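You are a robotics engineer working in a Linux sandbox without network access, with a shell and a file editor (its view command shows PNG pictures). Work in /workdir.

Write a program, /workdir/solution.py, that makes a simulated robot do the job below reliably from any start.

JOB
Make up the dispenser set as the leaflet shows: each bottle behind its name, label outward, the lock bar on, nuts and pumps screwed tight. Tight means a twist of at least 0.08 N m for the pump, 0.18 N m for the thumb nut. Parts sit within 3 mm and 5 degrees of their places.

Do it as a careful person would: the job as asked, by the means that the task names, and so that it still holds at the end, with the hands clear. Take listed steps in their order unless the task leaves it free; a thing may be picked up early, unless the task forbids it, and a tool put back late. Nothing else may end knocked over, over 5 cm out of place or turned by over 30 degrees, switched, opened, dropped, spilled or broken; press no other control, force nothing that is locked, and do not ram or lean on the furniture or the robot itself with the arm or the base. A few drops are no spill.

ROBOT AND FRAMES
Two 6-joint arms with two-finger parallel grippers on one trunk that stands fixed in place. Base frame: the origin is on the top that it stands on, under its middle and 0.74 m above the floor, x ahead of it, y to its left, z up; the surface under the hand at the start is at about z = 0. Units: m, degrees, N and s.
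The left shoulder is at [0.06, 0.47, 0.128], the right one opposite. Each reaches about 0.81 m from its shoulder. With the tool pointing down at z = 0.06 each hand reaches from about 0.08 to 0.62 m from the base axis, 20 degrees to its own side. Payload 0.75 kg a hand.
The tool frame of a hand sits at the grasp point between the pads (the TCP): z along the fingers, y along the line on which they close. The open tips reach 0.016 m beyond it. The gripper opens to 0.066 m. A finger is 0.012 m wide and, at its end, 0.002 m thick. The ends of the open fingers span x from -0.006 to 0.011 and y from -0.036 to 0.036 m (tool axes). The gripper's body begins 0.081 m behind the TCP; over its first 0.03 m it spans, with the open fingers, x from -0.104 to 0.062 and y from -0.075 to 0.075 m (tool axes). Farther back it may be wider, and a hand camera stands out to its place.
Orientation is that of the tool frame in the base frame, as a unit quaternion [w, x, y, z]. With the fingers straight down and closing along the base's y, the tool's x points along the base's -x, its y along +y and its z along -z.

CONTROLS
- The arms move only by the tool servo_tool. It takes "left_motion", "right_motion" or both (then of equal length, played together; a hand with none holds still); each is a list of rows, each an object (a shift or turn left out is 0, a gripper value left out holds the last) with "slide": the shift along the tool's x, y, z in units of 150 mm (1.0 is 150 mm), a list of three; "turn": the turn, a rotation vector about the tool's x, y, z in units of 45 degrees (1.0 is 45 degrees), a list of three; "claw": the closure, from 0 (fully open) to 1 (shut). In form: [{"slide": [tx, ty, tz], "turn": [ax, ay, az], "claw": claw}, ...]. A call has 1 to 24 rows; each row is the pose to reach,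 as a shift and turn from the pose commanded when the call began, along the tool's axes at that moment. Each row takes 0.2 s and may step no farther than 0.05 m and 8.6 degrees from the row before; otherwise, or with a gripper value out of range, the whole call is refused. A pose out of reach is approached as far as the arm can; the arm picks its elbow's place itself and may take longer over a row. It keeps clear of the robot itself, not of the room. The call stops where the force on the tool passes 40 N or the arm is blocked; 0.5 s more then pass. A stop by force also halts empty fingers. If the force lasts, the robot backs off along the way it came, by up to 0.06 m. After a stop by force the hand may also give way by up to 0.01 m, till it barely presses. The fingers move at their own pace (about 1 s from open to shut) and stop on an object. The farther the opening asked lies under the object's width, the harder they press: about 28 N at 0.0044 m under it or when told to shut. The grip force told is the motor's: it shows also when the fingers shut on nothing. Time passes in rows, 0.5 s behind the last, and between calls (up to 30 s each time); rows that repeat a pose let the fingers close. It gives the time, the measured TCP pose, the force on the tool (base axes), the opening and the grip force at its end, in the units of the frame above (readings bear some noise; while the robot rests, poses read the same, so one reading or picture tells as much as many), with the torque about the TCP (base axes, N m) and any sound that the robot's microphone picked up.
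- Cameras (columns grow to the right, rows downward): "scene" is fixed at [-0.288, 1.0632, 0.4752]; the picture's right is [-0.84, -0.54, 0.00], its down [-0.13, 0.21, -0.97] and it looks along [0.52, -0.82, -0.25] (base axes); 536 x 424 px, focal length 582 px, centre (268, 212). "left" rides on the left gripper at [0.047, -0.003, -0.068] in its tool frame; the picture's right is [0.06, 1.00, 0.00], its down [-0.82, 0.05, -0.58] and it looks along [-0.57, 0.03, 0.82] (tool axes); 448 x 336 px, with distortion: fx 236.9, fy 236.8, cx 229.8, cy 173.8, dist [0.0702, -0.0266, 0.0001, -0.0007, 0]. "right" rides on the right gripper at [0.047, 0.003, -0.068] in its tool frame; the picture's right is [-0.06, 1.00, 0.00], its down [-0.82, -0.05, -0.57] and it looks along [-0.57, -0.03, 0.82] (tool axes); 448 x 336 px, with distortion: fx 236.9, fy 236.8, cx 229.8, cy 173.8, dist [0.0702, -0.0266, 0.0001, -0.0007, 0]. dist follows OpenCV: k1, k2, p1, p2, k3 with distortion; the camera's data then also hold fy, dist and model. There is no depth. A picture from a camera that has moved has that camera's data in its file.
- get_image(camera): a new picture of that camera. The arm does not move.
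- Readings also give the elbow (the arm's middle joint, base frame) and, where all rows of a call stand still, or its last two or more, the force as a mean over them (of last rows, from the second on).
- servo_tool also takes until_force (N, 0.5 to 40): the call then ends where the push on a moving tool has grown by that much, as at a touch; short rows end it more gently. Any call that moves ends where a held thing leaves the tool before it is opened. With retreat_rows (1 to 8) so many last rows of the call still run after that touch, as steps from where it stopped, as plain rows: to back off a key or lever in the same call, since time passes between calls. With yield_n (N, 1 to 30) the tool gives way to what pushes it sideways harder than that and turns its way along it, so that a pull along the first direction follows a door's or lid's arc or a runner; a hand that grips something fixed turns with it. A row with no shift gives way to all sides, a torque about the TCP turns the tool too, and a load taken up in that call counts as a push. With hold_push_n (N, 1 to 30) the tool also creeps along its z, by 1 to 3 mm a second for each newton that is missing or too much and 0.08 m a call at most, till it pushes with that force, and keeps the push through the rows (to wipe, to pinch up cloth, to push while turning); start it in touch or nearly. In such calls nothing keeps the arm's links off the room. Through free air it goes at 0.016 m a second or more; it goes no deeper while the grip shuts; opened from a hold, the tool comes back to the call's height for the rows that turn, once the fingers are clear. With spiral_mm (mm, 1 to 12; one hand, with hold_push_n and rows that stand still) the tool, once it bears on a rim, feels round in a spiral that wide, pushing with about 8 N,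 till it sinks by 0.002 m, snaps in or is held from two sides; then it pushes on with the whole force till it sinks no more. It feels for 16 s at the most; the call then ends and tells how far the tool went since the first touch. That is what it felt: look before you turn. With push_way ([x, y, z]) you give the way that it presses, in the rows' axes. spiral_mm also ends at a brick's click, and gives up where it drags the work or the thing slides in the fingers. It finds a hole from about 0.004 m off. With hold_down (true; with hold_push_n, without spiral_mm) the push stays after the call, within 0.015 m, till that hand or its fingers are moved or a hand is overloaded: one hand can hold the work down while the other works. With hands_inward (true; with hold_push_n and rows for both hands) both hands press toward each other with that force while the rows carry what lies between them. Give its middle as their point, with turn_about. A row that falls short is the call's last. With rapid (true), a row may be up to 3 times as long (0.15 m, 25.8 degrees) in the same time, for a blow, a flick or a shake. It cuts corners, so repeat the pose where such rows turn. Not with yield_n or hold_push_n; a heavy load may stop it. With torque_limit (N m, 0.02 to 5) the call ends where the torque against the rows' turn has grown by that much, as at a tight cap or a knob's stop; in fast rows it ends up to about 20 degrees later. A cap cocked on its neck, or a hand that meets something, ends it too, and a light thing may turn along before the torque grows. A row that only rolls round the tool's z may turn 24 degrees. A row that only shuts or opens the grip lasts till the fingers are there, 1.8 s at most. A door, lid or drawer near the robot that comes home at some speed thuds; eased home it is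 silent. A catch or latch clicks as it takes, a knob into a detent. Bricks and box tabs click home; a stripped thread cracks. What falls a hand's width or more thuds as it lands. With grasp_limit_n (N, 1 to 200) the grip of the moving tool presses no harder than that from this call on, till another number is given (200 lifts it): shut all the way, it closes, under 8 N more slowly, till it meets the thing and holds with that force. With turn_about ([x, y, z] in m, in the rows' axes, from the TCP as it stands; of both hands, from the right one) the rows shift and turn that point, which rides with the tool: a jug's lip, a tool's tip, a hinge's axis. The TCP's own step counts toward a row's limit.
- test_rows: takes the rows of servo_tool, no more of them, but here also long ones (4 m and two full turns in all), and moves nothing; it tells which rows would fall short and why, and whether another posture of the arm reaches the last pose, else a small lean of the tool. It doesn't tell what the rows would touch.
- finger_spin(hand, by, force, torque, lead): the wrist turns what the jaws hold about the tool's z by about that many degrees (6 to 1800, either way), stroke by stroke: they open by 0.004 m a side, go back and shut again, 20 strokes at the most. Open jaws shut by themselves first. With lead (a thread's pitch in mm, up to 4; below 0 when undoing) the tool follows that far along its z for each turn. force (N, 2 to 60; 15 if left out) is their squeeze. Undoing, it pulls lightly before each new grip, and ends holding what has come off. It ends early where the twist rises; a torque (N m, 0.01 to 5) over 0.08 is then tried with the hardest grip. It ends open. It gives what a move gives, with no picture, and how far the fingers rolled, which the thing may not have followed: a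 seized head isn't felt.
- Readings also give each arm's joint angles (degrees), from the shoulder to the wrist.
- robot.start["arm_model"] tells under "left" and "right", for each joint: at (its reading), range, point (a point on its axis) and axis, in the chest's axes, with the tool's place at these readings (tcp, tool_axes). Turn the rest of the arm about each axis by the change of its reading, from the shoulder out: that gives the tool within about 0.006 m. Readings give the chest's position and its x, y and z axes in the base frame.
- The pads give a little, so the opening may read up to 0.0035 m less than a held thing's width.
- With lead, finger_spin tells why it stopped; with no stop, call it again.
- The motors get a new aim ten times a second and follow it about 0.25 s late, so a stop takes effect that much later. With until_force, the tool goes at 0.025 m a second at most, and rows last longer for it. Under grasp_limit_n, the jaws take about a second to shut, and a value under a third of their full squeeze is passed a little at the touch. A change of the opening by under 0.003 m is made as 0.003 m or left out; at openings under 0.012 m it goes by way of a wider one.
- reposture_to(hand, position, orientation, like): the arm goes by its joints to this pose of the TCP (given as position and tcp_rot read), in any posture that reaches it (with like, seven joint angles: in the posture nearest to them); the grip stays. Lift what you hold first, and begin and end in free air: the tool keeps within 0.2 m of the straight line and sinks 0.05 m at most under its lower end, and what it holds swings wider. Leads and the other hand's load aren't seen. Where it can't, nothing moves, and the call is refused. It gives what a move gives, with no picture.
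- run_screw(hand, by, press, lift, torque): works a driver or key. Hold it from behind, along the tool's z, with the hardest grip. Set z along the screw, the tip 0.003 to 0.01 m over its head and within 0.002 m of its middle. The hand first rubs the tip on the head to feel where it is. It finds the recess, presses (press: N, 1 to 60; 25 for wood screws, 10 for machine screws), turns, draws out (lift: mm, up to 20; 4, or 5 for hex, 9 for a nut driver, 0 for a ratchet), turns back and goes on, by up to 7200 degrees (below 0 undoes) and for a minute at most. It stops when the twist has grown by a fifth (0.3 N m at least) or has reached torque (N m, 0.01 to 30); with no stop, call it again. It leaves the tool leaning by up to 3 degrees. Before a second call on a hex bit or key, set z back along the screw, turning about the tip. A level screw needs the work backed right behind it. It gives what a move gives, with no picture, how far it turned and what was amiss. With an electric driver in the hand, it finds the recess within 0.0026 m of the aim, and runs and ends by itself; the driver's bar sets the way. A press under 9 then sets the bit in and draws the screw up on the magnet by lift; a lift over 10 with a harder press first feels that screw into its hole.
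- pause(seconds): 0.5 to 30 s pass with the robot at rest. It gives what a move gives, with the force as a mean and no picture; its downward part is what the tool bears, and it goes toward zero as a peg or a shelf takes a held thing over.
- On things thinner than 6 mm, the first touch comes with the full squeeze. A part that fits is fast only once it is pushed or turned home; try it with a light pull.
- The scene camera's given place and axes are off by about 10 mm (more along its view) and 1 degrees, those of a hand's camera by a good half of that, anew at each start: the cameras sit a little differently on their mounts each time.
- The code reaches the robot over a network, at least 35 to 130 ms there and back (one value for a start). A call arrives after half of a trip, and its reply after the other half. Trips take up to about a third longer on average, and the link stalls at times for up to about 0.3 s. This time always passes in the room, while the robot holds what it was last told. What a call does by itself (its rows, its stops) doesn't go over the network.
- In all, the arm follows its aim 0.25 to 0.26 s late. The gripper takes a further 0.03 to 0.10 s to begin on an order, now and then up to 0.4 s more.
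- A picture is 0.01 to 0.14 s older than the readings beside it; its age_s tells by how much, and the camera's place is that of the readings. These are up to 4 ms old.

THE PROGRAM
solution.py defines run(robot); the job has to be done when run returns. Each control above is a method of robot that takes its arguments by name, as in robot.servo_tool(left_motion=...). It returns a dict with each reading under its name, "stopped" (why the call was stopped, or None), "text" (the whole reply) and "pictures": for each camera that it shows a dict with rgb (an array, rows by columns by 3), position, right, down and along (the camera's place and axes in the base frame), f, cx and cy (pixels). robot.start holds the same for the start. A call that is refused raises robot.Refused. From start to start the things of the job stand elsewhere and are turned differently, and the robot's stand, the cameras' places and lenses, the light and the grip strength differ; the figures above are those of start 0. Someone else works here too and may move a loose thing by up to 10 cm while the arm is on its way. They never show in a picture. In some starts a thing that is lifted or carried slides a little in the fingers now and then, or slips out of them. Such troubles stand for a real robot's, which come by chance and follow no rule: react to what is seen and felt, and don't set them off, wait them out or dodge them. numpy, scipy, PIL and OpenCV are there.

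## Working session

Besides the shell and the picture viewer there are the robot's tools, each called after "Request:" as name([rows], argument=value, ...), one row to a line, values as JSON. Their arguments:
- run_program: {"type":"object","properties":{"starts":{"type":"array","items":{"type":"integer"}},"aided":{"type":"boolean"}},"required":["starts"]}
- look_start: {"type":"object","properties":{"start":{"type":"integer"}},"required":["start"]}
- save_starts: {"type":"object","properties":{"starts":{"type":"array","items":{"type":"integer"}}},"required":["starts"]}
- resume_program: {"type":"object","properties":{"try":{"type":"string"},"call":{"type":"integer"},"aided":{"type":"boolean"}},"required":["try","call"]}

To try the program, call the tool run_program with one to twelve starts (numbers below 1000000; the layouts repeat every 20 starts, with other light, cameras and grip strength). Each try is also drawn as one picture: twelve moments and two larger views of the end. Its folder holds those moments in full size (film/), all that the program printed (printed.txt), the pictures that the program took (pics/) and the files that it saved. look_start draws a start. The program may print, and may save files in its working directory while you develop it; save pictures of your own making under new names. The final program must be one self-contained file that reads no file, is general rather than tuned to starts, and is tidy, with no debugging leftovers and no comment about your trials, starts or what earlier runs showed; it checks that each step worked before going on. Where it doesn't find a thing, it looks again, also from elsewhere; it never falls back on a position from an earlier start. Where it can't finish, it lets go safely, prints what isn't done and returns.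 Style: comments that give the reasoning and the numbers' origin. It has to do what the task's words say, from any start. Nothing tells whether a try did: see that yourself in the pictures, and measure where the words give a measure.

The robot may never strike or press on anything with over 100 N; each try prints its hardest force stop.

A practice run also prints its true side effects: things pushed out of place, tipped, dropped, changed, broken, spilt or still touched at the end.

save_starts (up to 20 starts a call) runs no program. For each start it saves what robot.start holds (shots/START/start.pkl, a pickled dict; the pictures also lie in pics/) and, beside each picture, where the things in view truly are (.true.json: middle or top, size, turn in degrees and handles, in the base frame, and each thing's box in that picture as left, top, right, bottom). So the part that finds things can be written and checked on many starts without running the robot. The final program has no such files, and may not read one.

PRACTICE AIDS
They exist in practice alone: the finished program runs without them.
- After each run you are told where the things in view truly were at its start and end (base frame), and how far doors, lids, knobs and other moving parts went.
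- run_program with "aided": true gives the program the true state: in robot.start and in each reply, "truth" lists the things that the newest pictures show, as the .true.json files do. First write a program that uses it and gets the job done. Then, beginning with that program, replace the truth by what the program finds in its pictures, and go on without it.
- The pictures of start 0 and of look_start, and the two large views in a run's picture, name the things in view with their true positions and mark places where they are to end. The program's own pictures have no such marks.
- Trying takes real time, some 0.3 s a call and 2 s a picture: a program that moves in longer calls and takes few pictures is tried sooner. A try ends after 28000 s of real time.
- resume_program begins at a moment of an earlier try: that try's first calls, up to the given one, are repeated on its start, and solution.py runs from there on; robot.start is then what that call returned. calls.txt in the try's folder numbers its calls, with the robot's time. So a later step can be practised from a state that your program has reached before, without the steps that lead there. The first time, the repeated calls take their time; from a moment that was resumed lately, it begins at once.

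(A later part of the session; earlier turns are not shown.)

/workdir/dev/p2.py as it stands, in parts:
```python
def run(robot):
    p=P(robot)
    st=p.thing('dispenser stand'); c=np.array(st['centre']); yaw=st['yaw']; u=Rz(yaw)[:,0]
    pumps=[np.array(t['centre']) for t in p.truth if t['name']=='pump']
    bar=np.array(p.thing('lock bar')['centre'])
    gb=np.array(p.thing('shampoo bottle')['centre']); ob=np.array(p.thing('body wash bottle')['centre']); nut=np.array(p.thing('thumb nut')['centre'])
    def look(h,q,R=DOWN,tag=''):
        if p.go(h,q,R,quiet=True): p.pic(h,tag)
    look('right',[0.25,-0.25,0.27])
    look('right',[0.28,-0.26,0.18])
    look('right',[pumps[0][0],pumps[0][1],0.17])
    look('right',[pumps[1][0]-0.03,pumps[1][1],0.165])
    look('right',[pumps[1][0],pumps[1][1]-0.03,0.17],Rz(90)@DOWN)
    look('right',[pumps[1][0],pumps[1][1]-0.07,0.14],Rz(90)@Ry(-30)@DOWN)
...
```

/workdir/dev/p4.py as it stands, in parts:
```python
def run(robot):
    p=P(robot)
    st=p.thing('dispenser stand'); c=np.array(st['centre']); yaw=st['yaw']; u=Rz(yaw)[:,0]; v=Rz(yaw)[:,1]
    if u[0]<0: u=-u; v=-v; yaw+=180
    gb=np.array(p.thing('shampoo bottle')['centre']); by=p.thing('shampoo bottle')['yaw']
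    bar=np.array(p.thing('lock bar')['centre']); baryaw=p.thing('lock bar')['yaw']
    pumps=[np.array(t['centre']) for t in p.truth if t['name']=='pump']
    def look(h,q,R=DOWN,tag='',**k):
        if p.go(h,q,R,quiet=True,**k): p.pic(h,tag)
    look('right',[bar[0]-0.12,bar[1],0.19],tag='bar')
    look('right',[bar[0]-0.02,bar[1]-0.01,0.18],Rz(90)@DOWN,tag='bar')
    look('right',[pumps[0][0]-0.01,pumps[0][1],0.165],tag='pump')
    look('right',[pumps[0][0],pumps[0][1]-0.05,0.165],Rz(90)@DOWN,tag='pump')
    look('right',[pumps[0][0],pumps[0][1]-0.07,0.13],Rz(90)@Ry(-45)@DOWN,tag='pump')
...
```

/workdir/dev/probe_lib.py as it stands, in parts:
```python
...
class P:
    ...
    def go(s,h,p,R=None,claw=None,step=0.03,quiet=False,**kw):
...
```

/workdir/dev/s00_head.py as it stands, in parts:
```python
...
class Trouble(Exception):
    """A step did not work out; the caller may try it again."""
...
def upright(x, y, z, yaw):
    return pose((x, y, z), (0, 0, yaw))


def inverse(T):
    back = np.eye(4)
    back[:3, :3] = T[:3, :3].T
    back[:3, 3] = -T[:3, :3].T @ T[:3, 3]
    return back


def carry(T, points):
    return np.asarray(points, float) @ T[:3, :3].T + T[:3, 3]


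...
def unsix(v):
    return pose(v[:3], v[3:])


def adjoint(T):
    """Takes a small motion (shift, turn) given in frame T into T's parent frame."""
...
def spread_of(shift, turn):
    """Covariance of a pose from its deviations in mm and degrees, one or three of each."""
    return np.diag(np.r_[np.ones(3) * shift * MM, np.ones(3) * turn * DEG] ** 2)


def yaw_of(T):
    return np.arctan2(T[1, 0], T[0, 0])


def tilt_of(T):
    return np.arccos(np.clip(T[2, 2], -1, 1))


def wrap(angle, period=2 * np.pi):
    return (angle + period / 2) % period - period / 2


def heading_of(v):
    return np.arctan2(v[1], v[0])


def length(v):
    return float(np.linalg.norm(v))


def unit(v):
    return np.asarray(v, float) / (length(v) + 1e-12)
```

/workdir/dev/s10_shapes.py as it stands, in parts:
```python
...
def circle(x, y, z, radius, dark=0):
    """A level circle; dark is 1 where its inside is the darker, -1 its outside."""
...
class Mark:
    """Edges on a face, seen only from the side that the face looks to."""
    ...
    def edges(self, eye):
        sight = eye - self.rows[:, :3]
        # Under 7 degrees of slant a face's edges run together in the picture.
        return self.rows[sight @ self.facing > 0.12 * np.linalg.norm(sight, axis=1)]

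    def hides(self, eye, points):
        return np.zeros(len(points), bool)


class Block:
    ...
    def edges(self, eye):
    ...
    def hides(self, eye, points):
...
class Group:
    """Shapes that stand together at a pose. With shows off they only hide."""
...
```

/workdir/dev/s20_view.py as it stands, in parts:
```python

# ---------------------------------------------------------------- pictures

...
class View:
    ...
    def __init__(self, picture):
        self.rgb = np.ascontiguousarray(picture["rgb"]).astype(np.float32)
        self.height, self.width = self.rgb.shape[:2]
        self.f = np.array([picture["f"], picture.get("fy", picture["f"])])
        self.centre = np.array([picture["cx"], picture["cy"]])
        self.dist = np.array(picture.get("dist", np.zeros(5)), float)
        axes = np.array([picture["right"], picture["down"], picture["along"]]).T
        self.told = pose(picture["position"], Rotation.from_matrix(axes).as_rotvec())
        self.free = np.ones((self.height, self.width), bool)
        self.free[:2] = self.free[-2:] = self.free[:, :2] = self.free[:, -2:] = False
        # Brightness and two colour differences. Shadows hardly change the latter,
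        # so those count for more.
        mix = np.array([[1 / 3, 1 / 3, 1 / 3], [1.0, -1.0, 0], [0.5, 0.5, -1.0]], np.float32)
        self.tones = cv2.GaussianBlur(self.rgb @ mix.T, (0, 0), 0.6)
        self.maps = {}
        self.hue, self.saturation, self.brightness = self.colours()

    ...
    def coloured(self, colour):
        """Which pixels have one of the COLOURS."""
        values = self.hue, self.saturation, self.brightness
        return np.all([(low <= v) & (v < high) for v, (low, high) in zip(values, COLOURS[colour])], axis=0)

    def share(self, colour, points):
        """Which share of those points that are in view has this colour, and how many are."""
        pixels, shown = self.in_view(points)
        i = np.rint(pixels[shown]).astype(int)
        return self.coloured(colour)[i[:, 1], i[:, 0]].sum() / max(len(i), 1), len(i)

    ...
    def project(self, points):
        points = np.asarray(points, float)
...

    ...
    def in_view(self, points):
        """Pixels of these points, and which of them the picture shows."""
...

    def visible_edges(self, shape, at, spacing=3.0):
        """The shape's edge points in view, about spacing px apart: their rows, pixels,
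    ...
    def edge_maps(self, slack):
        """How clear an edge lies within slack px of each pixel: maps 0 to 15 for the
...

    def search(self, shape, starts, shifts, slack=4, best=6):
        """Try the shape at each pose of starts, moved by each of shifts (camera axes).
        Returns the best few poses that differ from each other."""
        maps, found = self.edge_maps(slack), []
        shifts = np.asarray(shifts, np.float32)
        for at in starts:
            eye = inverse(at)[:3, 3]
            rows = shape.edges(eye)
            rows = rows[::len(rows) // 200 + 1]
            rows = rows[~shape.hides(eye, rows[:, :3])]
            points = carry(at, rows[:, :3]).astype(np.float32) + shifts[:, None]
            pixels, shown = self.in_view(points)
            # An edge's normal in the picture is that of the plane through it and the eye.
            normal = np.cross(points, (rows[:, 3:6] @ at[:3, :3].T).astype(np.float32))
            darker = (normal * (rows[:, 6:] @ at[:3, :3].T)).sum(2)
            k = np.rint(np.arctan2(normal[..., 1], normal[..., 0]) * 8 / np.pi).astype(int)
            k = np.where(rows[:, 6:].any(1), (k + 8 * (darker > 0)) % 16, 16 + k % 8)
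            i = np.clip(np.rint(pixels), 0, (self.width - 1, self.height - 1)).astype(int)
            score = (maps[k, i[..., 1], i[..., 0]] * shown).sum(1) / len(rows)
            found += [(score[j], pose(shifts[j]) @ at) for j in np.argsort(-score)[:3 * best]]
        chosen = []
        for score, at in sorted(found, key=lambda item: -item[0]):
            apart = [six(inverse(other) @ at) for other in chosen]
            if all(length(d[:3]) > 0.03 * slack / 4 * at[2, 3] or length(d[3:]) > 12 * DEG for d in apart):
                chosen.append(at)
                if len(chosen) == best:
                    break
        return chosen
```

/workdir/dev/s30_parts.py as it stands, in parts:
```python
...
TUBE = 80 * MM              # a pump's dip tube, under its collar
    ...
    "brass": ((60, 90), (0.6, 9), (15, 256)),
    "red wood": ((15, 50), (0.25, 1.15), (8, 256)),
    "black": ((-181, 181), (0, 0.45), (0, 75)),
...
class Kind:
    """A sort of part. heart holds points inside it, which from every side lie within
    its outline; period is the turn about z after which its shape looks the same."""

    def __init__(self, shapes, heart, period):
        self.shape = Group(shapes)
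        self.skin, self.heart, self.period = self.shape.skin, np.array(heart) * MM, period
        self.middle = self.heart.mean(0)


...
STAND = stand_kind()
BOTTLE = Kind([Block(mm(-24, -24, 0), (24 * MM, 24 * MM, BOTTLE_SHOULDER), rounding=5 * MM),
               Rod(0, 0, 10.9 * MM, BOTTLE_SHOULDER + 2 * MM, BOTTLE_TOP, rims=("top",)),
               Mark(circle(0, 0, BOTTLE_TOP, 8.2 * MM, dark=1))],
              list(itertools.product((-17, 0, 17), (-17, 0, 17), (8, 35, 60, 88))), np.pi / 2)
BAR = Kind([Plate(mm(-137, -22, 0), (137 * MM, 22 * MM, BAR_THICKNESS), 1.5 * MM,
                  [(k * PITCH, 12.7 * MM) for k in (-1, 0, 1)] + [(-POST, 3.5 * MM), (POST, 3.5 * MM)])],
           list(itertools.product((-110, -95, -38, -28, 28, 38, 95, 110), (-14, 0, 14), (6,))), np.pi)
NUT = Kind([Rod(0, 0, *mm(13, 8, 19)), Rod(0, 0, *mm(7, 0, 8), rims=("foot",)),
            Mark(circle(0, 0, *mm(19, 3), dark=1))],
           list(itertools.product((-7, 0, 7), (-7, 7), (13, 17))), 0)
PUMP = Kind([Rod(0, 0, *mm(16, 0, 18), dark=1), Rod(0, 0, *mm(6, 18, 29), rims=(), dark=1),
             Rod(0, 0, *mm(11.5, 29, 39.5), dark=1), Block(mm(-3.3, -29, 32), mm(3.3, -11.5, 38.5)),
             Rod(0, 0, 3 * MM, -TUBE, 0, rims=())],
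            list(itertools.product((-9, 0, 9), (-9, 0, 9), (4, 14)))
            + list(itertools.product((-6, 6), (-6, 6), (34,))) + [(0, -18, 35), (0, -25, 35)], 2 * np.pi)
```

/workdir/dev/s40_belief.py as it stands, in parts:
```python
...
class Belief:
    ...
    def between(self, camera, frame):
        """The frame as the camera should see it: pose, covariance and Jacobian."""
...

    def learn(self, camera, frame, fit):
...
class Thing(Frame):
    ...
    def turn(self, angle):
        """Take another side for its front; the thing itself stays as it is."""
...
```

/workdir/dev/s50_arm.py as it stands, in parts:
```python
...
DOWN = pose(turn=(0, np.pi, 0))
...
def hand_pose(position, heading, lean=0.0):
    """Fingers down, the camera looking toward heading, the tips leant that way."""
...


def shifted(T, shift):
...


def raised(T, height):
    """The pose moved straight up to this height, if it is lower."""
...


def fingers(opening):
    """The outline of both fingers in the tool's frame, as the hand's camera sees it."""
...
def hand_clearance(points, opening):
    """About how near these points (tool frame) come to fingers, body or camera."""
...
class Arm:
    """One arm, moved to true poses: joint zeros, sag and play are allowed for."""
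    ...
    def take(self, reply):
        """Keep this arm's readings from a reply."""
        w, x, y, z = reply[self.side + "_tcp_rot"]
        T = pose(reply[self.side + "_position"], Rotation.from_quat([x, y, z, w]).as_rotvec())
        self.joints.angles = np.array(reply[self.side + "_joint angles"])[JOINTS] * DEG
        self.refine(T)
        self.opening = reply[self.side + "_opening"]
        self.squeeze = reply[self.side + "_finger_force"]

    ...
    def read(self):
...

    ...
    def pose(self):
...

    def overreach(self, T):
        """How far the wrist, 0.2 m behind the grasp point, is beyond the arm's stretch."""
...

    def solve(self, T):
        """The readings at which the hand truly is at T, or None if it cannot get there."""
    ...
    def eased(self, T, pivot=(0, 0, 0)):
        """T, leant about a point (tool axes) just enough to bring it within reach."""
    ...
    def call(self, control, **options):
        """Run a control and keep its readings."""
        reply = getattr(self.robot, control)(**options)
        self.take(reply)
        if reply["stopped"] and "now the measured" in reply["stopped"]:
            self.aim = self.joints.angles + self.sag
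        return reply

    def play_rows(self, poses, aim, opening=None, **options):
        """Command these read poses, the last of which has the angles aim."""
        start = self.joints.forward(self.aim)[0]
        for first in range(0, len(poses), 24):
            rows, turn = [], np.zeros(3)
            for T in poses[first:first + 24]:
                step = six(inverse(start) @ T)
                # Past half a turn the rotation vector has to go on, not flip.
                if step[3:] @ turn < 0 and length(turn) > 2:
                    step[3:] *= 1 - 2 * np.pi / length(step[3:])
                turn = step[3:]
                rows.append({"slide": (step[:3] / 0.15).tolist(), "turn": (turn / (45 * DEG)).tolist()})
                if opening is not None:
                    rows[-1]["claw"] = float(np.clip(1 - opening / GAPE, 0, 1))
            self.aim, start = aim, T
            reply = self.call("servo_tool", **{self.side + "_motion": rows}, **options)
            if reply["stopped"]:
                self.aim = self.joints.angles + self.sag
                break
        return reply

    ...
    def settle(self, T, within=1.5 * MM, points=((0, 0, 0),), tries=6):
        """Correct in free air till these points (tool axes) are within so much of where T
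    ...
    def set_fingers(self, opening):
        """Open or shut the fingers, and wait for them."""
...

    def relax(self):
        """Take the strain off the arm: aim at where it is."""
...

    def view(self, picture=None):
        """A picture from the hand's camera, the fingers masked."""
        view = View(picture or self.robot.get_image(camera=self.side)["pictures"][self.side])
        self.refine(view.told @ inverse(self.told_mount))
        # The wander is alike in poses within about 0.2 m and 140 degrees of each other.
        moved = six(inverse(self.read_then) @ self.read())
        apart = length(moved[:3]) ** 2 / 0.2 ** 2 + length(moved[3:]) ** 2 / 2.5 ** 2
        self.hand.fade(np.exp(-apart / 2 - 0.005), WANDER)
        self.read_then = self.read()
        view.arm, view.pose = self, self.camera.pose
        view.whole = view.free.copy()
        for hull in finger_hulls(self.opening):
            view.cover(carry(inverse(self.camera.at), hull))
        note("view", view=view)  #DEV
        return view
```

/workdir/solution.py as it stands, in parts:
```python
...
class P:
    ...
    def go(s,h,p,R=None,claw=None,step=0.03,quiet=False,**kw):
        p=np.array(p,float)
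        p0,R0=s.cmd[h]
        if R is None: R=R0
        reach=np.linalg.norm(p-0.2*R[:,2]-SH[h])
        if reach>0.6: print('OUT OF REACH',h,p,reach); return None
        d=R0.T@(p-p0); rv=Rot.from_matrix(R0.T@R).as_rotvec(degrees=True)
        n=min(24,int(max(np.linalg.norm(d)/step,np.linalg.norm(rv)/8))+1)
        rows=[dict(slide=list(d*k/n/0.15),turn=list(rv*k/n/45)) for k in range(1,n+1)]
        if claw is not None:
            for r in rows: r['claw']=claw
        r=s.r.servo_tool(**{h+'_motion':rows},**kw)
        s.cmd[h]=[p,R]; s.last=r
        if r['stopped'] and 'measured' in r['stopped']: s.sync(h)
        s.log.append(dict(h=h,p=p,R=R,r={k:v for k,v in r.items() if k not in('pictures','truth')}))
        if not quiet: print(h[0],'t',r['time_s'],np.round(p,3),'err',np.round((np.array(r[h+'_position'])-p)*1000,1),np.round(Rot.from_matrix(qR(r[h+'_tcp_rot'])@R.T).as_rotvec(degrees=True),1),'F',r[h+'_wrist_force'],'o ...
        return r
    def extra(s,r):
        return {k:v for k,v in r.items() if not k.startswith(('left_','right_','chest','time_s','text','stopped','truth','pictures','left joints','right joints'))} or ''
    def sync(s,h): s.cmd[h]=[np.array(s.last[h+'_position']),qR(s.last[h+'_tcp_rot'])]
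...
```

```bash
cd /workdir && python3 - <<'E'
p='/workdir/dev/s50_arm.py'; s=open(p).read()
s=s.replace('''        if reply["stopped"] and "now the measured" in reply["stopped"]:
            self.aim = self.joints.angles + self.sag
        return reply''','''        if reply["stopped"]:    # the aim is then about where the arm is, or just that
            exact = "now the measured" in reply["stopped"]
            self.aim = self.joints.angles + (0 if exact else self.sag)
        return reply''')
s=s.replace('''            if reply["stopped"]:
                self.aim = self.joints.angles + self.sag
                break''','''            if reply["stopped"]:
                break''')
open(p,'w').write(s)
p='/workdir/dev/s20_view.py'; s=open(p).read()
a=s.index('    def search(')
s=s[:a]+'''    def search(self, shape, trials, slack=4, best=6):
        """Try the shape at each pose of trials, moved by each of the shifts (camera axes)
        that go with it. Returns the best few poses that differ from each other."""
        maps, found = self.edge_maps(slack), []
        for at, shifts in trials:
            shifts, eye = np.asarray(shifts, np.float32), inverse(at)[:3, 3]
            rows = shape.edges(eye)
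            rows = rows[::len(rows) // 200 + 1]
            rows = rows[~shape.hides(eye, rows[:, :3])]
            points = carry(at, rows[:, :3]).astype(np.float32) + shifts[:, None]
            pixels, shown = self.in_view(points)
            # An edge's normal in the picture is that of the plane through it and the eye.
            normal = np.cross(points, (rows[:, 3:6] @ at[:3, :3].T).astype(np.float32))
            darker = (normal * (rows[:, 6:] @ at[:3, :3].T)).sum(2)
            k = np.rint(np.arctan2(normal[..., 1], normal[..., 0]) * 8 / np.pi).astype(int)
            k = np.where(rows[:, 6:].any(1), (k + 8 * (darker > 0)) % 16, 16 + k % 8)
            i = np.clip(np.rint(pixels), 0, (self.width - 1, self.height - 1)).astype(int)
            score = (maps[k, i[..., 1], i[..., 0]] * shown).sum(1) / max(len(rows), 1)
            found += [(score[j], shifts[j], at) for j in np.argsort(-score)[:2 * best]]
        chosen = []
        for _, shift, at in sorted(found, key=lambda item: -item[0])[:400]:
            at = pose(shift) @ at
            apart = (six(inverse(other) @ at) for other in chosen)
            if all(length(d[:3]) > 0.008 * slack * length(at[:3, 3]) or length(d[3:]) > 12 * DEG for d in apart):
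                chosen.append(at)
                if len(chosen) == best:
                    break
        return chosen
'''
s=s.replace("self.maps = {}\n","self.maps, self.found = {}, {}\n",1)
open(p,'w').write(s)
p='/workdir/dev/s30_parts.py'; s=open(p).read()
s=s.replace('''    its outline; period is the turn about z after which its shape looks the same."""

    def __init__(self, shapes, heart, period):
        self.shape = Group(shapes)
        self.skin, self.heart, self.period = self.shape.skin, np.array(heart) * MM, period
        self.middle = self.heart.mean(0)
''','''    its outline; period is the turn about z after which its shape looks the same;
    shapes under tail show only while it is out of its holder."""

    def __init__(self, shapes, heart, period, tail=()):
        self.shape, self.whole = Group(shapes), Group([*shapes, *tail])
        self.skin, self.heart, self.period = self.whole.skin, np.array(heart) * MM, period
        self.middle = self.heart.mean(0) * (0, 0, 1)
        self.radius = np.linalg.norm(self.shape.skin[:, :2], axis=1).max()
''')
s=s.replace('''mm(3.3, -11.5, 38.5)),
             Rod(0, 0, 3 * MM, -TUBE, 0, rims=())],''','''mm(3.3, -11.5, 38.5))],''')
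s=s.replace('''(0, -25, 35)], 2 * np.pi)''','''(0, -25, 35)], 2 * np.pi,
            tail=[Rod(0, 0, 3 * MM, -TUBE, 0, rims=())])''')
open(p,'w').write(s)
E
cat > dev/s60_scene.py <<'E'


# ---------------------------------------------------------------- looking

# The fingers leave the upper half of a hand's picture free. This ray (tool axes)
# goes through the middle of that half.
EYE = mm(47, 0, -68)
SIGHT = np.array([-np.sin(17 * DEG), 0, np.cos(17 * DEG)])
DRAWS = np.random.default_rng(0).standard_normal((1500, 6))
DRAWS[0] = 0


class Rest:
    """A way in which a part can lie: its pose with its middle over the origin, the turn
    after which it looks the same, and how sure its height (mm) and tilt (degrees) are."""

    def __init__(self, at, period, height=2.5, tilt=0.5):
        self.at, self.period = at, period
        back = adjoint(inverse(pose(turn=six(at)[3:])))
        self.spread = back @ spread_of((20, 20, height), (tilt, tilt, 20)) @ back.T


def standing(kind, z, height=2.5):
    return Rest(pose((0, 0, z)), kind.period, height)


class Scene:
    """The arms and the parts, and the means to find the parts in pictures."""

    def __init__(self, robot):
        self.belief = belief = Belief()
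        self.left, self.right = self.arms = [Arm(robot, side, belief) for side in ("left", "right")]
        self.stand = Thing(belief, "stand", STAND, None)
        self.bottles = [Thing(belief, name + " bottle", BOTTLE, colour) for name, colour in
                        (("shampoo", "green"), ("conditioner", "white"), ("body wash", "orange"))]
        self.bar = Thing(belief, "lock bar", BAR, "red wood")
        self.nuts = [Thing(belief, "thumb nut", NUT, "brass") for _ in range(2)]
        self.pumps = [Thing(belief, "pump", PUMP, "black") for _ in range(3)]
        self.things = [self.stand, *self.bottles, self.bar, *self.nuts, *self.pumps]
        note("scene", scene=self)  #DEV

    def find_camera(self, view):
        """Find how the camera sits on the hand from the outline of the fingers."""
        arm, masked = view.arm, view.free
        view.free, view.maps = view.whole, {}
        expected, spread, _ = self.belief.between(arm.camera, arm.fingers)
        shape, steps = fingers(arm.opening), np.arange(-16, 17, 2) * MM
        starts = view.search(shape, [(expected, list(itertools.product(steps, repeat=3)))], best=4)
        fit = max((view.fit(shape, at, spread, 10, expected) for at in starts), key=lambda f: f.match)
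        view.free, view.maps = masked, {}
        note("fit", view=view, name="fingers", shape=shape, fit=fit, ok=fit.match > 0.6)  #DEV
        if fit.match > 0.6:
            self.belief.learn(arm.camera, arm.fingers, fit)
        return fit.match > 0.6

    def screens(self, thing):
        """The other parts, as what may hide this one (in its frame)."""
        back = inverse(thing.pose)
        return [Group([other.kind.shape], back @ other.pose, shows=False)
                for other in self.things if other.known and other is not thing]

    def judge(self, view, thing, starts, reach):
        """Fit the thing from each of these poses. Returns the best fit, rated from 0 to 1
        by its edges, its colour, and how far it lies from what was expected."""
        expected, spread, _ = self.belief.between(view.arm.camera, thing)
        screens = Group(self.screens(thing) + [Mark(np.empty((0, 9)))])
        loose = thing.parent is view.arm.hand or tilt_of(thing.pose) > 30 * DEG
        shape = Group([thing.kind.whole if loose else thing.kind.shape, screens])
        fits = [view.fit(shape, at, spread, reach, expected) for at in starts]
        for fit in fits:
            off = six(inverse(expected) @ fit.at)
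            fit.surprise = off @ np.linalg.solve(spread, off)
            fit.rating = fit.match * fit.count / (fit.count + 4) / (1 + (fit.surprise / 50) ** 2)
            if thing.colour:
                heart = thing.kind.heart
                heart = heart[~screens.hides(inverse(fit.at)[:3, 3], heart)]
                fit.share, count = view.share(thing.colour, carry(fit.at, heart))
                # A label covers up to half of a bottle.
                fit.rating *= min(1, fit.share / 0.55) if count > 2 else 0.8
            fit.shape = shape  #DEV
        return max(fits, key=lambda fit: fit.rating)

    def track(self, view, thing, least=0.5):
        """Look for the thing where it should be, and learn from what is seen."""
        expected, spread, _ = self.belief.between(view.arm.camera, thing)
        skin = thing.kind.shape.skin
        skin = skin[view.in_view(carry(expected, skin))[1]]
        if len(skin) < 10:
            return False
        # Search the likely poses first if its outline may be over a few px off.
        draws = DRAWS @ np.linalg.cholesky(spread).T
        skin = skin[::len(skin) // 8]
        blur = np.array([view.project(carry(expected @ unsix(d), skin)) for d in draws[:20]]).std(0).max()
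        starts = [expected]
        if blur > 2.5:
            shifts = 1.4 * draws[:int(min(25 * blur ** 2, 1500)), :3] @ expected[:3, :3].T
            turns = 1.2 * draws[:3 if thing.kind is NUT else 12, 3:]
            starts += view.search(thing.kind.shape, [(expected @ pose(turn=t), shifts) for t in turns], best=4)
        fit = self.judge(view, thing, starts, 10)
        note("fit", view=view, name=thing.name, shape=fit.shape, fit=fit, ok=fit.rating > least, thing=thing)  #DEV
        if fit.rating > least:
            self.belief.learn(view.arm.camera, thing, fit)
        return fit.rating > least

    def candidates(self, view, thing, rest, near, radius):
        """Poses in the room, within radius of near, at which the picture may show the thing."""
        kind, back = thing.kind, inverse(view.pose)
        middle = carry(rest.at, kind.middle)
        # Steps of 4 px in place, and as much at the thing's ends in turn.
        step = np.clip(4 * length(carry(back, np.r_[near[:2], middle[2]])) / view.f[0], 3 * MM, 6 * MM)
        steps = np.arange(-radius, radius, step)
        places = np.array([(near[0] + x, near[1] + y, 0) for x in steps for y in steps])
        pixels, keep = view.in_view(carry(back, places + middle))
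        if thing.colour:
            mask = cv2.blur((view.coloured(thing.colour) & view.free).astype(np.float32), (17, 17)) > 0.2
            i = np.rint(pixels[keep]).astype(int)
            keep[keep] = mask[i[:, 1], i[:, 0]]
        elif len(places):   # a large part may have its middle behind a finger
            keep[:] = True
        places = places[keep]
        reach = np.linalg.norm(carry(rest.at, kind.shape.skin)[:, :2], axis=1).max()
        yaws = np.linspace(0, rest.period, int(rest.period * reach / (2 * step)) + 1, endpoint=False)
        # The outline changes with the view, so it is worked out anew for each cell.
        cells = np.floor((places - np.r_[near[:2], 0]) / max(0.06, 2 * reach) + 0.5)
        trials = []
        for cell in np.unique(cells, axis=0):
            here = places[(cells == cell).all(1)]
            trials += [(back @ upright(*here.mean(0), yaw) @ rest.at, (here - here.mean(0)) @ back[:3, :3].T)
                       for yaw in yaws]
        return [view.pose @ at for at in view.search(kind.shape, trials, best=14)]

    def find(self, view, thing, rests, near, radius, least=0.55):
        """Look for the thing anywhere within radius of near, resting in one of these ways."""
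        thing.known, best = False, (least, None, None, None)
        taken = [other.middle for other in self.things if other.known and other.kind is thing.kind]
        for rest in rests:
            for at in self.candidates(view, thing, rest, near, radius):
                thing.put(None, at, rest.spread)
                fit = self.judge(view, thing, [inverse(view.pose) @ at], 12)
                middle = carry(view.pose @ fit.at, thing.kind.middle)
                if fit.rating > best[0] and all(length(middle - other) > 0.024 for other in taken):
                    best = fit.rating, fit, at, rest
        _, fit, at, rest = best
        if fit:
            thing.put(None, at, rest.spread)
            self.belief.learn(view.arm.camera, thing, fit)
            thing.known = True
        note("fit", view=view, name="find " + thing.name, shape=fit and fit.shape, fit=fit, ok=bool(fit), thing=thing)  #DEV
        return thing.known

    def clearance(self, T, opening, but=()):
        """How near a hand at T comes to the known parts, but for these."""
        back = inverse(T)
        return min([hand_clearance(carry(back @ thing.pose, thing.kind.skin), opening)
                    for thing in self.things if thing.known and thing not in but], default=1.0)


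def vantage(point, heading, distance, lean=0.0):
    """The hand's pose from which its camera sees this point from so far off."""
    T = hand_pose((0, 0, 0), heading, lean)
    return shifted(T, point - carry(T, EYE + distance * SIGHT))
E
cat > dev/devlog.py <<'E'


# ================================================================ DEV ONLY
import pickle, time, os
class _Dev:
    views=[]; log=[]; scene=None; calls=0; replies=[]; truth={}; lines=[]
def _f(v,k=1): return '['+' '.join('%.1f'%(x*k) for x in np.ravel(v))+']'
def _p(T): return '%s yaw %.1f tilt %.1f'%(_f(T[:3,3],1000),yaw_of(T)/DEG,min(tilt_of(T),np.pi-tilt_of(T))/DEG)
def say(*a): _Dev.lines.append('%3d '%_Dev.calls+' '.join(str(x) for x in a))
def _flush(view):
    if getattr(view,'drawn',None) is None: return
    s=2; im=cv2.resize(((view.rgb[:,:,::-1]/255.)**.7*255).astype(np.uint8),None,fx=s,fy=s,interpolation=cv2.INTER_CUBIC)
    for i,(px,col,text) in enumerate(view.drawn):
        for p in px: cv2.circle(im,tuple(np.rint(((p+.5)*s-.5)*16).astype(int)),18,col,-1,cv2.LINE_AA,4)
        cv2.putText(im,text,(4,im.shape[0]-8-24*i),0,.7,col,2)
    cv2.putText(im,str(view.call)+' '+view.arm.side,(4,24),0,.8,(0,255,255),2)
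    cv2.imwrite('v%03d.jpg'%view.call,im,[1,88])
def note(what,**k):
    if what=='scene': _Dev.scene=k['scene']
    elif what=='view':
        for v in _Dev.views: _flush(v)
        v=k['view']; v.drawn=[]; v.call=_Dev.calls or (0 if v.arm.side=='left' else 999); _Dev.views=[v]
    elif what=='fit':
        v,f=k['view'],k['fit']
        if f is None: say('  ',k['name'],'NOT FOUND'); v.drawn.append(([],(0,0,255),k['name']+' none')); return
        free=v.free
        if k['name']=='fingers': v.free=v.whole
        px=v.visible_edges(k['shape'],f.at)[1]; v.free=free
        text='%s r%.2f m%.2f n%d c%.2f s%.0f'%(k['name'],getattr(f,'rating',f.match),f.match,f.count,getattr(f,'share',0),getattr(f,'surprise',0))
        v.drawn.append((px,((0,255,0),(255,255,0),(255,0,255))[len(v.drawn)%3] if k['ok'] else (0,0,255),text))
        t=k.get('thing'); extra=''
        if t is not None:
            extra=_p(v.pose@f.at) if t.parent is None or t.parent not in (v.arm.hand,) else 'in hand '+_f(six(DOWN@v.arm.camera.at@f.at)/[MM,MM,MM,DEG,DEG,DEG])
        say('  ',v.arm.side[0],'OK ' if k['ok'] else 'BAD',text,extra)
        _Dev.log.append(dict(call=v.call,name=k['name'],side=v.arm.side,at=f.at,info=f.info,ok=k['ok'],angles=v.arm.joints.angles.copy(),opening=v.arm.opening,mount=v.arm.camera.at.copy(),match=f.match,
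            held=v.arm.held.name if v.arm.held else None,zeros=v.arm.joints.zeros.copy(),world=None if t is None else t.pose,inhand=t is not None and t.parent is v.arm.hand,placed=t is not None and t.parent is _Dev.scene.stand))
    elif what=='go':
        d=k['at'][:3,3]-k['T'][:3,3]; r=_Dev.replies[-1][2]
        say(k['side'][0],'go',_f(k['T'][:3,3],1000),'hd %.0f lean %.0f'%(heading_of(-k['T'][:3,0])/DEG,180-tilt_of(k['T'])/DEG),'off',_f(d,1000),_f(six(k['at']@inverse(k['T']))[3:]/DEG),'F',r[k['side']+'_wrist_force'],'op',r[k['side']+'_opening'],k['stopped'] or '')
    else: say(what,{a:(_p(b) if getattr(b,'shape',0)==(4,4) else np.round(b,4).tolist() if isinstance(b,(np.ndarray,float)) else b) for a,b in k.items()})
class _Recorder:
    def __init__(s,robot): s._r=robot; s.start=robot.start; s.Refused=robot.Refused; _Dev.replies.append(('start',{},s._strip(robot.start)))
    def _strip(s,r):
        r=dict(r); r['pictures']={c:{a:b for a,b in p.items() if a!='rgb'} for c,p in (r.get('pictures') or {}).items()}; return r
    def __getattr__(s,name):
        def call(**k):
            _Dev.calls+=1
            try: r=getattr(s._r,name)(**k)
            except s.Refused as e:
                _Dev.replies.append((name,k,str(e))); say('REFUSED',name,str(e)[:300]); raise
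            _Dev.replies.append((name,k,s._strip(r)))
            if name not in('get_image',) and (name!='servo_tool' or len(k)>1 or r['stopped']):
                t=r['text']; own=[l for l in t.split('\n') if not l.startswith(('left_','right_','chest','time_s','left joints','right joints'))]
                say('CALL',name,{a:b for a,b in k.items() if 'motion' not in a},'t',r.get('time_s'),' | '.join(own)[:600])
            return r
        return call
_run=run
def run(robot):
    t0=time.time()
    try: _run(_Recorder(robot))
    except BaseException:
        import traceback; say(traceback.format_exc()); raise
    finally:
        for v in _Dev.views: _flush(v)
        if _Dev.scene:
            for a in _Dev.scene.arms: say(a.side,'zeros',_f(a.joints.zeros/DEG),'mount',_f((a.camera.at-a.told_mount)[:3,3],1000),'sag',_f(a.sag/DEG))
            for t in _Dev.scene.things:
                if t.known: say(t.name,_p(t.pose))
        say('real',round(time.time()-t0),'cpu',round(time.process_time()))
        open('dev.txt','w').write('\n'.join(_Dev.lines)+'\n'); pickle.dump(dict(replies=_Dev.replies,log=_Dev.log),open('log.pkl','wb'))
E
cat > build.py <<'E'
"""python3 build.py [final] [extra.py]: joins dev/sNN_*.py into solution.py"""
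import glob,sys,re
src=''.join(open(f).read() for f in sorted(glob.glob('/workdir/dev/s[0-9][0-9]_*.py')))
if 'final' in sys.argv:
    src=''.join(l for l in src.splitlines(True) if not l.rstrip().endswith('#DEV'))
else:
    src+=''.join(open(a).read() for a in sys.argv[1:] if a.endswith('.py'))+open('/workdir/dev/devlog.py').read()
compile(src,'solution.py','exec'); open('/workdir/solution.py','w').write(src); print(len(src.splitlines()),'lines')
E
cat > replay.py <<'E'
"""python3 replay.py RUN_DIR : runs solution.py against the recorded replies (in tmp/replay)."""
import sys,os,pickle,glob,shutil,numpy as np,cv2
class Done(BaseException): pass
class Fake:
    class Refused(Exception): pass
    def __init__(s,d):
        s.d=d; s.R=pickle.load(open(d+'/log.pkl','rb'))['replies']; s.i=0; s.start=s.load(0)
    def load(s,i):
        r=dict(s.R[i][2]); r['pictures']={c:dict(p,rgb=cv2.imread('%s/pics/%03d_%s.png'%(s.d,i,c))[:,:,::-1].copy()) for c,p in r['pictures'].items()}; return r
    def __getattr__(s,name):
        def call(**k):
            s.i+=1
            if s.i>=len(s.R) or s.R[s.i][0]!=name: print('diverged at',s.i,name); raise Done()
            if isinstance(s.R[s.i][2],str): raise s.Refused(s.R[s.i][2])
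            return s.load(s.i)
        return call
if __name__=='__main__':
    d=os.path.abspath(sys.argv[1]); out='/workdir/tmp/replay'+(sys.argv[2] if len(sys.argv)>2 else '')
    shutil.rmtree(out,ignore_errors=True); os.makedirs(out); os.chdir(out)
    g={}; exec(compile(open('/workdir/solution.py').read(),'/workdir/solution.py','exec'),g)
    try: g['run'](Fake(d))
    except Done: pass
E
cat > tmp/vm.py <<'E'
"""vm.py DIR cols scale [calls... | a-b]"""
import sys,glob,cv2,numpy as np,os
d=sys.argv[1]; fs=sorted(glob.glob(d+'/v*.jpg')); n=lambda f:int(os.path.basename(f)[1:-4])
if len(sys.argv)>4:
    sel=[]
    for a in sys.argv[4:]:
        lo,hi=(a.split('-')*2)[:2]; sel+=[f for f in fs if int(lo)<=n(f)<=int(hi)]
    fs=sel
cols=int(sys.argv[2]); s=float(sys.argv[3])
ims=[cv2.resize(cv2.imread(f),(int(448*s),int(336*s)),interpolation=cv2.INTER_AREA) for f in fs]
while len(ims)%cols: ims.append(ims[0]*0)
cv2.imwrite('/workdir/tmp/m.png',np.vstack([np.hstack(ims[i:i+cols]) for i in range(0,len(ims),cols)]))
E
```

```text
(no output)
```

```bash
cd /workdir && cat > dev/s70_moves.py <<'E'


# ---------------------------------------------------------------- getting about

HEADINGS = np.arange(0, 360, 15) * DEG


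class Worker(Scene):
    """Moves that keep clear of the parts, and looks from where they can be seen."""

    def ceiling(self, arm):
        """The height at which the hand, with what it holds, passes 0.02 m over everything."""
        tops = [carry(t.pose, t.kind.skin)[:, 2].max() for t in self.things if t.known and t is not arm.held]
        hang = carry(arm.held.at, arm.held.kind.skin)[:, 2].max() if arm.held else 0
        return max(tops + [RACK_TOP + 0.04]) + max(hang, 16 * MM) + 0.02

    def travel(self, arm, T, opening=None):
        """Go up, across and down to T; the other arm first gets out of the way."""
        other = self.right if arm is self.left else self.left
        if other.sign * other.pose[1, 3] < 0.28:
            self.park(other)
        self.cross(arm, T, opening)

    def cross(self, arm, T, opening=None):
        height = self.ceiling(arm)
        tip = arm.held.at[:3, 3] if arm.held else (0, 0, 0)
        ends = [arm.eased(raised(end, height), tip) for end in (arm.pose, T) if end[2, 3] < height - 0.004]
        arm.go(*ends, T, opening=opening)

    def park(self, arm):
        self.cross(arm, hand_pose((0.33, arm.sign * 0.32, max(0.24, self.ceiling(arm))), 0))

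    def vantages(self, arm, point, heading, distance, lean=0.0):
        """Poses in reach and high enough from which to see a point, the best first."""
        height = self.ceiling(arm)
        for extra in (0, 12 * DEG, 24 * DEG):
            for turn in (0, 20, -20, 45, -45, 70, -70):
                T = raised(vantage(point, heading + turn * DEG, distance, lean + extra), height)
                if arm.solve(T) is not None:
                    yield T

    def look_at(self, arm, point, heading, distance, lean=0.0):
        """A picture of a point from about this heading, or None if it is out of sight."""
        for T in self.vantages(arm, point, heading, distance, lean):
            self.travel(arm, T)
            return arm.view()
        return None

    def outward(self, arm, point):
        """The heading from the arm's shoulder to a point."""
        return heading_of(point - arm.joints.shoulder)
E
cat > dev/s80_stand.py <<'E'


# ---------------------------------------------------------------- the stand

ON_TOP = Rest(np.eye(4), np.pi, height=0.7, tilt=0.15)
MAST_RADIUS = 0.05      # the foot of the camera mast, at the base's origin


class StandWork(Worker):
    def __init__(self, robot):
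        super().__init__(robot)
        self.trays = np.empty((0, 3))   # points at which tray has been seen

    def calibrate(self, arm):
        """Find the camera on the hand; dark things behind the fingers can spoil a try."""
        view = arm.view(arm.robot.start["pictures"][arm.side])
        for heading in (-40, 0, -80, 40):
            if self.find_camera(view):
                return
            self.travel(arm, hand_pose((0.2, arm.sign * 0.12, 0.24), arm.sign * heading * DEG))
            view = arm.view()
        raise Trouble(f"the {arm.side} camera does not show its fingers")

    def see_stand(self, view, near=None, radius=0.13):
        """Track the stand in this picture, or else find it anew around near."""
        if self.stand.known and self.track(view, self.stand, 0.55):
            return True
        if near is None:
            return False
        before, known = self.stand.pose, self.stand.known
        if not self.find(view, self.stand, [ON_TOP], near, radius, 0.6):
            self.stand.put(None, before, ON_TOP.spread)
            self.stand.known = known
            return False
        # Its shape is the same end for end; a shift by hand does not turn it right round.
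        if abs(wrap(yaw_of(self.stand.pose) - yaw_of(before))) > 90 * DEG:
            self.stand.turn(np.pi)
        return True

    def survey_stand(self, arm, near, agreeing=2):
        """Look at the stand from several sides, till enough pictures in a row agree."""
        run = 0
        for turn, distance, lean in ((0, 0.36, 15), (-55, 0.3, 5), (45, 0.3, 15), (0, 0.27, 0),
                                     (-30, 0.42, 20), (25, 0.42, 20), (-70, 0.33, 10), (70, 0.33, 10)):
            point = self.stand.middle if run else np.r_[near[:2], DECK]
            heading = self.outward(arm, point) + arm.sign * turn * DEG
            view = self.look_at(arm, point, heading, distance, lean * DEG)
            if view is None:
                continue
            if self.stand.known and self.see_stand(view):
                run += 1
                self.note_trays(view)
            else:
                run = int(self.see_stand(view, point))
            if run >= agreeing:
                return
        raise Trouble("the stand was not found")

    def note_trays(self, view):
        blue = cv2.erode((view.coloured("blue") & view.free).astype(np.uint8), np.ones((5, 5), np.uint8))
        rays = view.ray(4 * np.argwhere(blue[::4, ::4])[:, ::-1]) @ view.arm.camera.pose[:3, :3].T
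        eye, rays = view.arm.camera.pose[:3, 3], rays[rays[:, 2] < -0.5]
        points = eye + rays * (0.01 - eye[2]) / rays[:, 2:]
        self.trays = np.vstack([self.trays, points[(np.abs(points[:, 1]) < 0.2) & (points[:, 0] < 0.45)]])

    def spare_reach(self, at):
        """By how much the arms can do the job with upright hands on a stand at this pose.
        The left one brings the nuts to the posts, the right one the pumps to the pockets."""
        return -max(arm.overreach(hand_pose(carry(at, (s * x, 0, 0.165)), 0))
                    for arm, x in ((self.left, POST), (self.right, PITCH)) for s in (-1, 1))

    def berth(self):
        """The best pose for the stand: in both arms' reach, clear of mast and trays."""
        def gap(at, points):
            local = np.abs(carry(inverse(at), points)[:, :2]) - mm(137, 40)
            return np.min(local.max(1), initial=1.0)

        def merit(at):
            # A tray may be brushed, and a few blue specks are not a tray.
            rooms = gap(at, np.zeros((1, 3))) - MAST_RADIUS - 0.005, gap(at, self.trays) + 0.005
            return min(self.spare_reach(at), max(min(rooms), 0.004)) + 0.1 * min(*rooms, 0.03)

        return max((upright(x, y, 0, yaw * DEG) for x in np.arange(0.2, 0.25, 0.005)
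                    for y in np.arange(-0.01, 0.06, 0.005) for yaw in range(-10, 21, 5)), key=merit)

    def bring_stand(self):
        """The arms' reaches overlap only in a strip before the mast, so the stand is
        drawn there by its posts: it is too heavy to lift."""
        goal = self.berth()
        note("berth", goal=goal, spare=self.spare_reach(goal))  #DEV
        for _ in range(7):
            at = self.stand.pose
            if self.spare_reach(at) > 0.003:
                return
            # The nearer post leads and the other trails; that one is then swung into line.
            ends = sorted((-POST, POST), key=lambda x: length(carry(at, (x, 0, 0)) - carry(goal, (-POST, 0, 0))))
            ways = [carry(goal, (to, 0, 0)) - carry(at, (x, 0, 0)) for x, to in zip(ends, (-POST, POST))]
            k = int(length(ways[0]) < 0.03 and length(ways[1]) > length(ways[0]))
            try:
                self.drag(ends[k], carry(goal, ((-POST, POST)[k], 0, 0)))
            except Trouble as trouble:
                note("trouble", text=str(trouble))  #DEV
                self.let_go()
                self.survey_stand(self.left, self.stand.middle)
        raise Trouble("the stand could not be brought within reach")

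    def drag(self, end, to):
        """Take the post at this end low down, and draw it to a place."""
        stand = self.stand

        def grip(point, heading, height=0.066):     # the stud then ends 0.019 m under the palm
            return hand_pose((*point[:2], height), heading) @ pose(mm(-2.5, 0, 0))

        post = carry(stand.pose, (end, 0, 0))
        arm = min(self.arms, key=lambda arm: max(arm.overreach(grip(p, 0)) for p in (post, to)))
        inward = heading_of(stand.middle - post)
        headings = [h for h in sorted(HEADINGS, key=lambda h: abs(wrap(h - inward)))
                    if all(arm.solve(grip(p, h + d * DEG)) is not None for p in (post, to) for d in (-15, 15))]
        if not headings:
            raise Trouble("the stand is out of reach")
        heading = headings[0]
        self.travel(arm, arm.eased(grip(post, heading, self.ceiling(arm))), GAPE)
        if not self.see_stand(arm.view()):
            raise Trouble("the stand is no longer where it was seen")
        post = carry(stand.pose, (end, 0, 0))
        arm.go(arm.eased(grip(post, heading, 0.15)), grip(post, heading, 0.075), pace=0.02)
        arm.settle(grip(post, heading), 2.5 * MM)
        arm.set_fingers(0)
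        if not 7 * MM < arm.opening < 14 * MM:
            raise Trouble("the fingers missed the post")
        # The arm gives some 0.03 m under the drag, so it is sent on by what is missing.
        aim = to
        for _ in range(4):
            arm.go(arm.eased(grip(aim, heading)), pace=0.012)
            missing = (to - carry(arm.pose, mm(2.5, 0, 0))) * (1, 1, 0)
            if length(missing) < 4 * MM or length(aim + missing - to) > 0.06:
                break
            aim = aim + 0.9 * missing
        arm.relax()
        arm.set_fingers(GAPE)
        # The far end has about followed the post, as a trailer would.
        now, far = carry(arm.pose, mm(2.5, 0, 0)) * (1, 1, 0), carry(stand.pose, (-end, 0, 0))
        for s in np.linspace(0, 1, 20):
            hitch = post + s * (now - post)
            far = hitch + 2 * POST * unit(far - hitch)
        stand.put(None, upright(*(now + far) / 2, heading_of((now - far) * end)), spread_of((8, 20, 0.7), (0.15, 0.15, 7)))
        note("dragged", at=stand.pose)  #DEV
        self.survey_stand(arm, stand.middle, 1 if self.stand.known else 2)

    def let_go(self):
        for arm in self.arms:
            if arm.opening < GAPE - 5 * MM:
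                arm.relax()
                arm.set_fingers(GAPE)
E
cat > dev/t1.py <<'E'
def run(robot):
    job = StandWork(robot)
    for arm in job.arms: job.calibrate(arm)
    job.survey_stand(job.left, np.array([0.37, 0.03, 0]), 3)
    job.survey_stand(job.right, job.stand.middle, 3)
    job.bring_stand()
    for arm in job.arms:
        v=job.look_at(arm, job.stand.middle, -arm.sign*90*DEG, 0.25, 25*DEG); job.see_stand(v)
    job.park(job.right)
    print(_p(job.stand.pose), job.spare_reach(job.stand.pose))
E
python3 build.py dev/t1.py
```

```text
1370 lines
```

Request:
run_program(starts=[19])

```text
start 19: the program crashed; ended at 91 s after 40 calls; force stops 0; side effects: none; picture: runs/009_start19/film.png
truly, at the start (base frame, m): dispenser stand middle [0.417, 0.026, 0.064], turned 96.0 degrees; shampoo bottle middle [0.352, 0.341, 0.068], turned -87.0 degrees; conditioner bottle middle [0.452, 0.346, 0.068], turned -87.0 degrees; body wash bottle middle [0.252, 0.337, 0.068], turned -87.0 degrees; lock bar middle [0.368, -0.25, 0.024], turned 6.0 degrees; pump middle [0.285, -0.348, 0.074], turned -84.0 degrees; pump middle [0.37, -0.34, 0.074], turned -84.0 degrees; pump middle [0.455, -0.332, 0.074], turned -84.0 degrees; thumb nut middle [0.306, 0.254, 0.016], turned 3.0 degrees; thumb nut middle [0.406, 0.259, 0.016], turned 3.0 degrees; blue pump tray middle [0.372, -0.294, 0.047], turned -84.0 degrees; blue bottle tray middle [0.354, 0.306, 0.007], turned -87.0 degrees; dispenser leaflet middle [0.691, -0.048, 0.133], turned -100.0 degrees
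truly, at the end (base frame, m): dispenser stand middle [0.226, 0.029, 0.064], turned 28.0 degrees; shampoo bottle middle [0.352, 0.341, 0.068], turned -87.0 degrees; conditioner bottle middle [0.452, 0.346, 0.068], turned -87.0 degrees; body wash bottle middle [0.252, 0.337, 0.068], turned -87.0 degrees; lock bar middle [0.368, -0.25, 0.024], turned 6.0 degrees; pump middle [0.285, -0.348, 0.074], turned -84.0 degrees; pump middle [0.37, -0.34, 0.074], turned -84.0 degrees; pump middle [0.455, -0.332, 0.074], turned -84.0 degrees; thumb nut middle [0.306, 0.254, 0.016], turned 3.0 degrees; thumb nut middle [0.406, 0.259, 0.016], turned 3.0 degrees; blue pump tray middle [0.372, -0.294, 0.047], turned -84.0 degrees; blue bottle tray middle [0.354, 0.306, 0.007], turned -87.0 degrees; dispenser leaflet middle [0.691, -0.048, 0.133], turned -100.0 degrees
Traceback (most recent call last):
  File "solution.py", line 1236, in bring_stand
    self.drag(ends[k], carry(goal, ((-POST, POST)[k], 0, 0)))
    ~~~~~~~~~^^^^^^^^^^^^^^^^^^^^^^^^^^^^^^^^^^^^^^^^^^^^^^^^
  File "solution.py", line 1270, in drag
    arm.go(arm.eased(grip(aim, heading)), pace=0.012)
    ~~~~~~^^^^^^^^^^^^^^^^^^^^^^^^^^^^^^^^^^^^^^^^^^^
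  File "solution.py", line 870, in go
    raise Trouble(f"the {self.side} hand cannot reach {T[:3, 3].round(3)}")
<run_path>.Trouble: the right hand cannot reach [ 0.069 -0.014  0.066]

During handling of the above exception, another exception occurred:

Traceback (most recent call last):
  File "solution.py", line 1360, in run
    try: _run(_Recorder(robot))
         ~~~~^^^^^^^^^^^^^^^^^^
  File "solution.py", line 1296, in run
    job.bring_stand()
    ~~~~~~~~~~~~~~~^^
  File "solution.py", line 1240, in bring_stand
    self.survey_stand(self.left, self.stand.middle)
    ~~~~~~~~~~~~~~~~~^^^^^^^^^^^^^^^^^^^^^^^^^^^^^^
  File "solution.py", line 1193, in survey_stand
    raise Trouble("the stand was not found")
<run_path>.Trouble: the stand was not found
```

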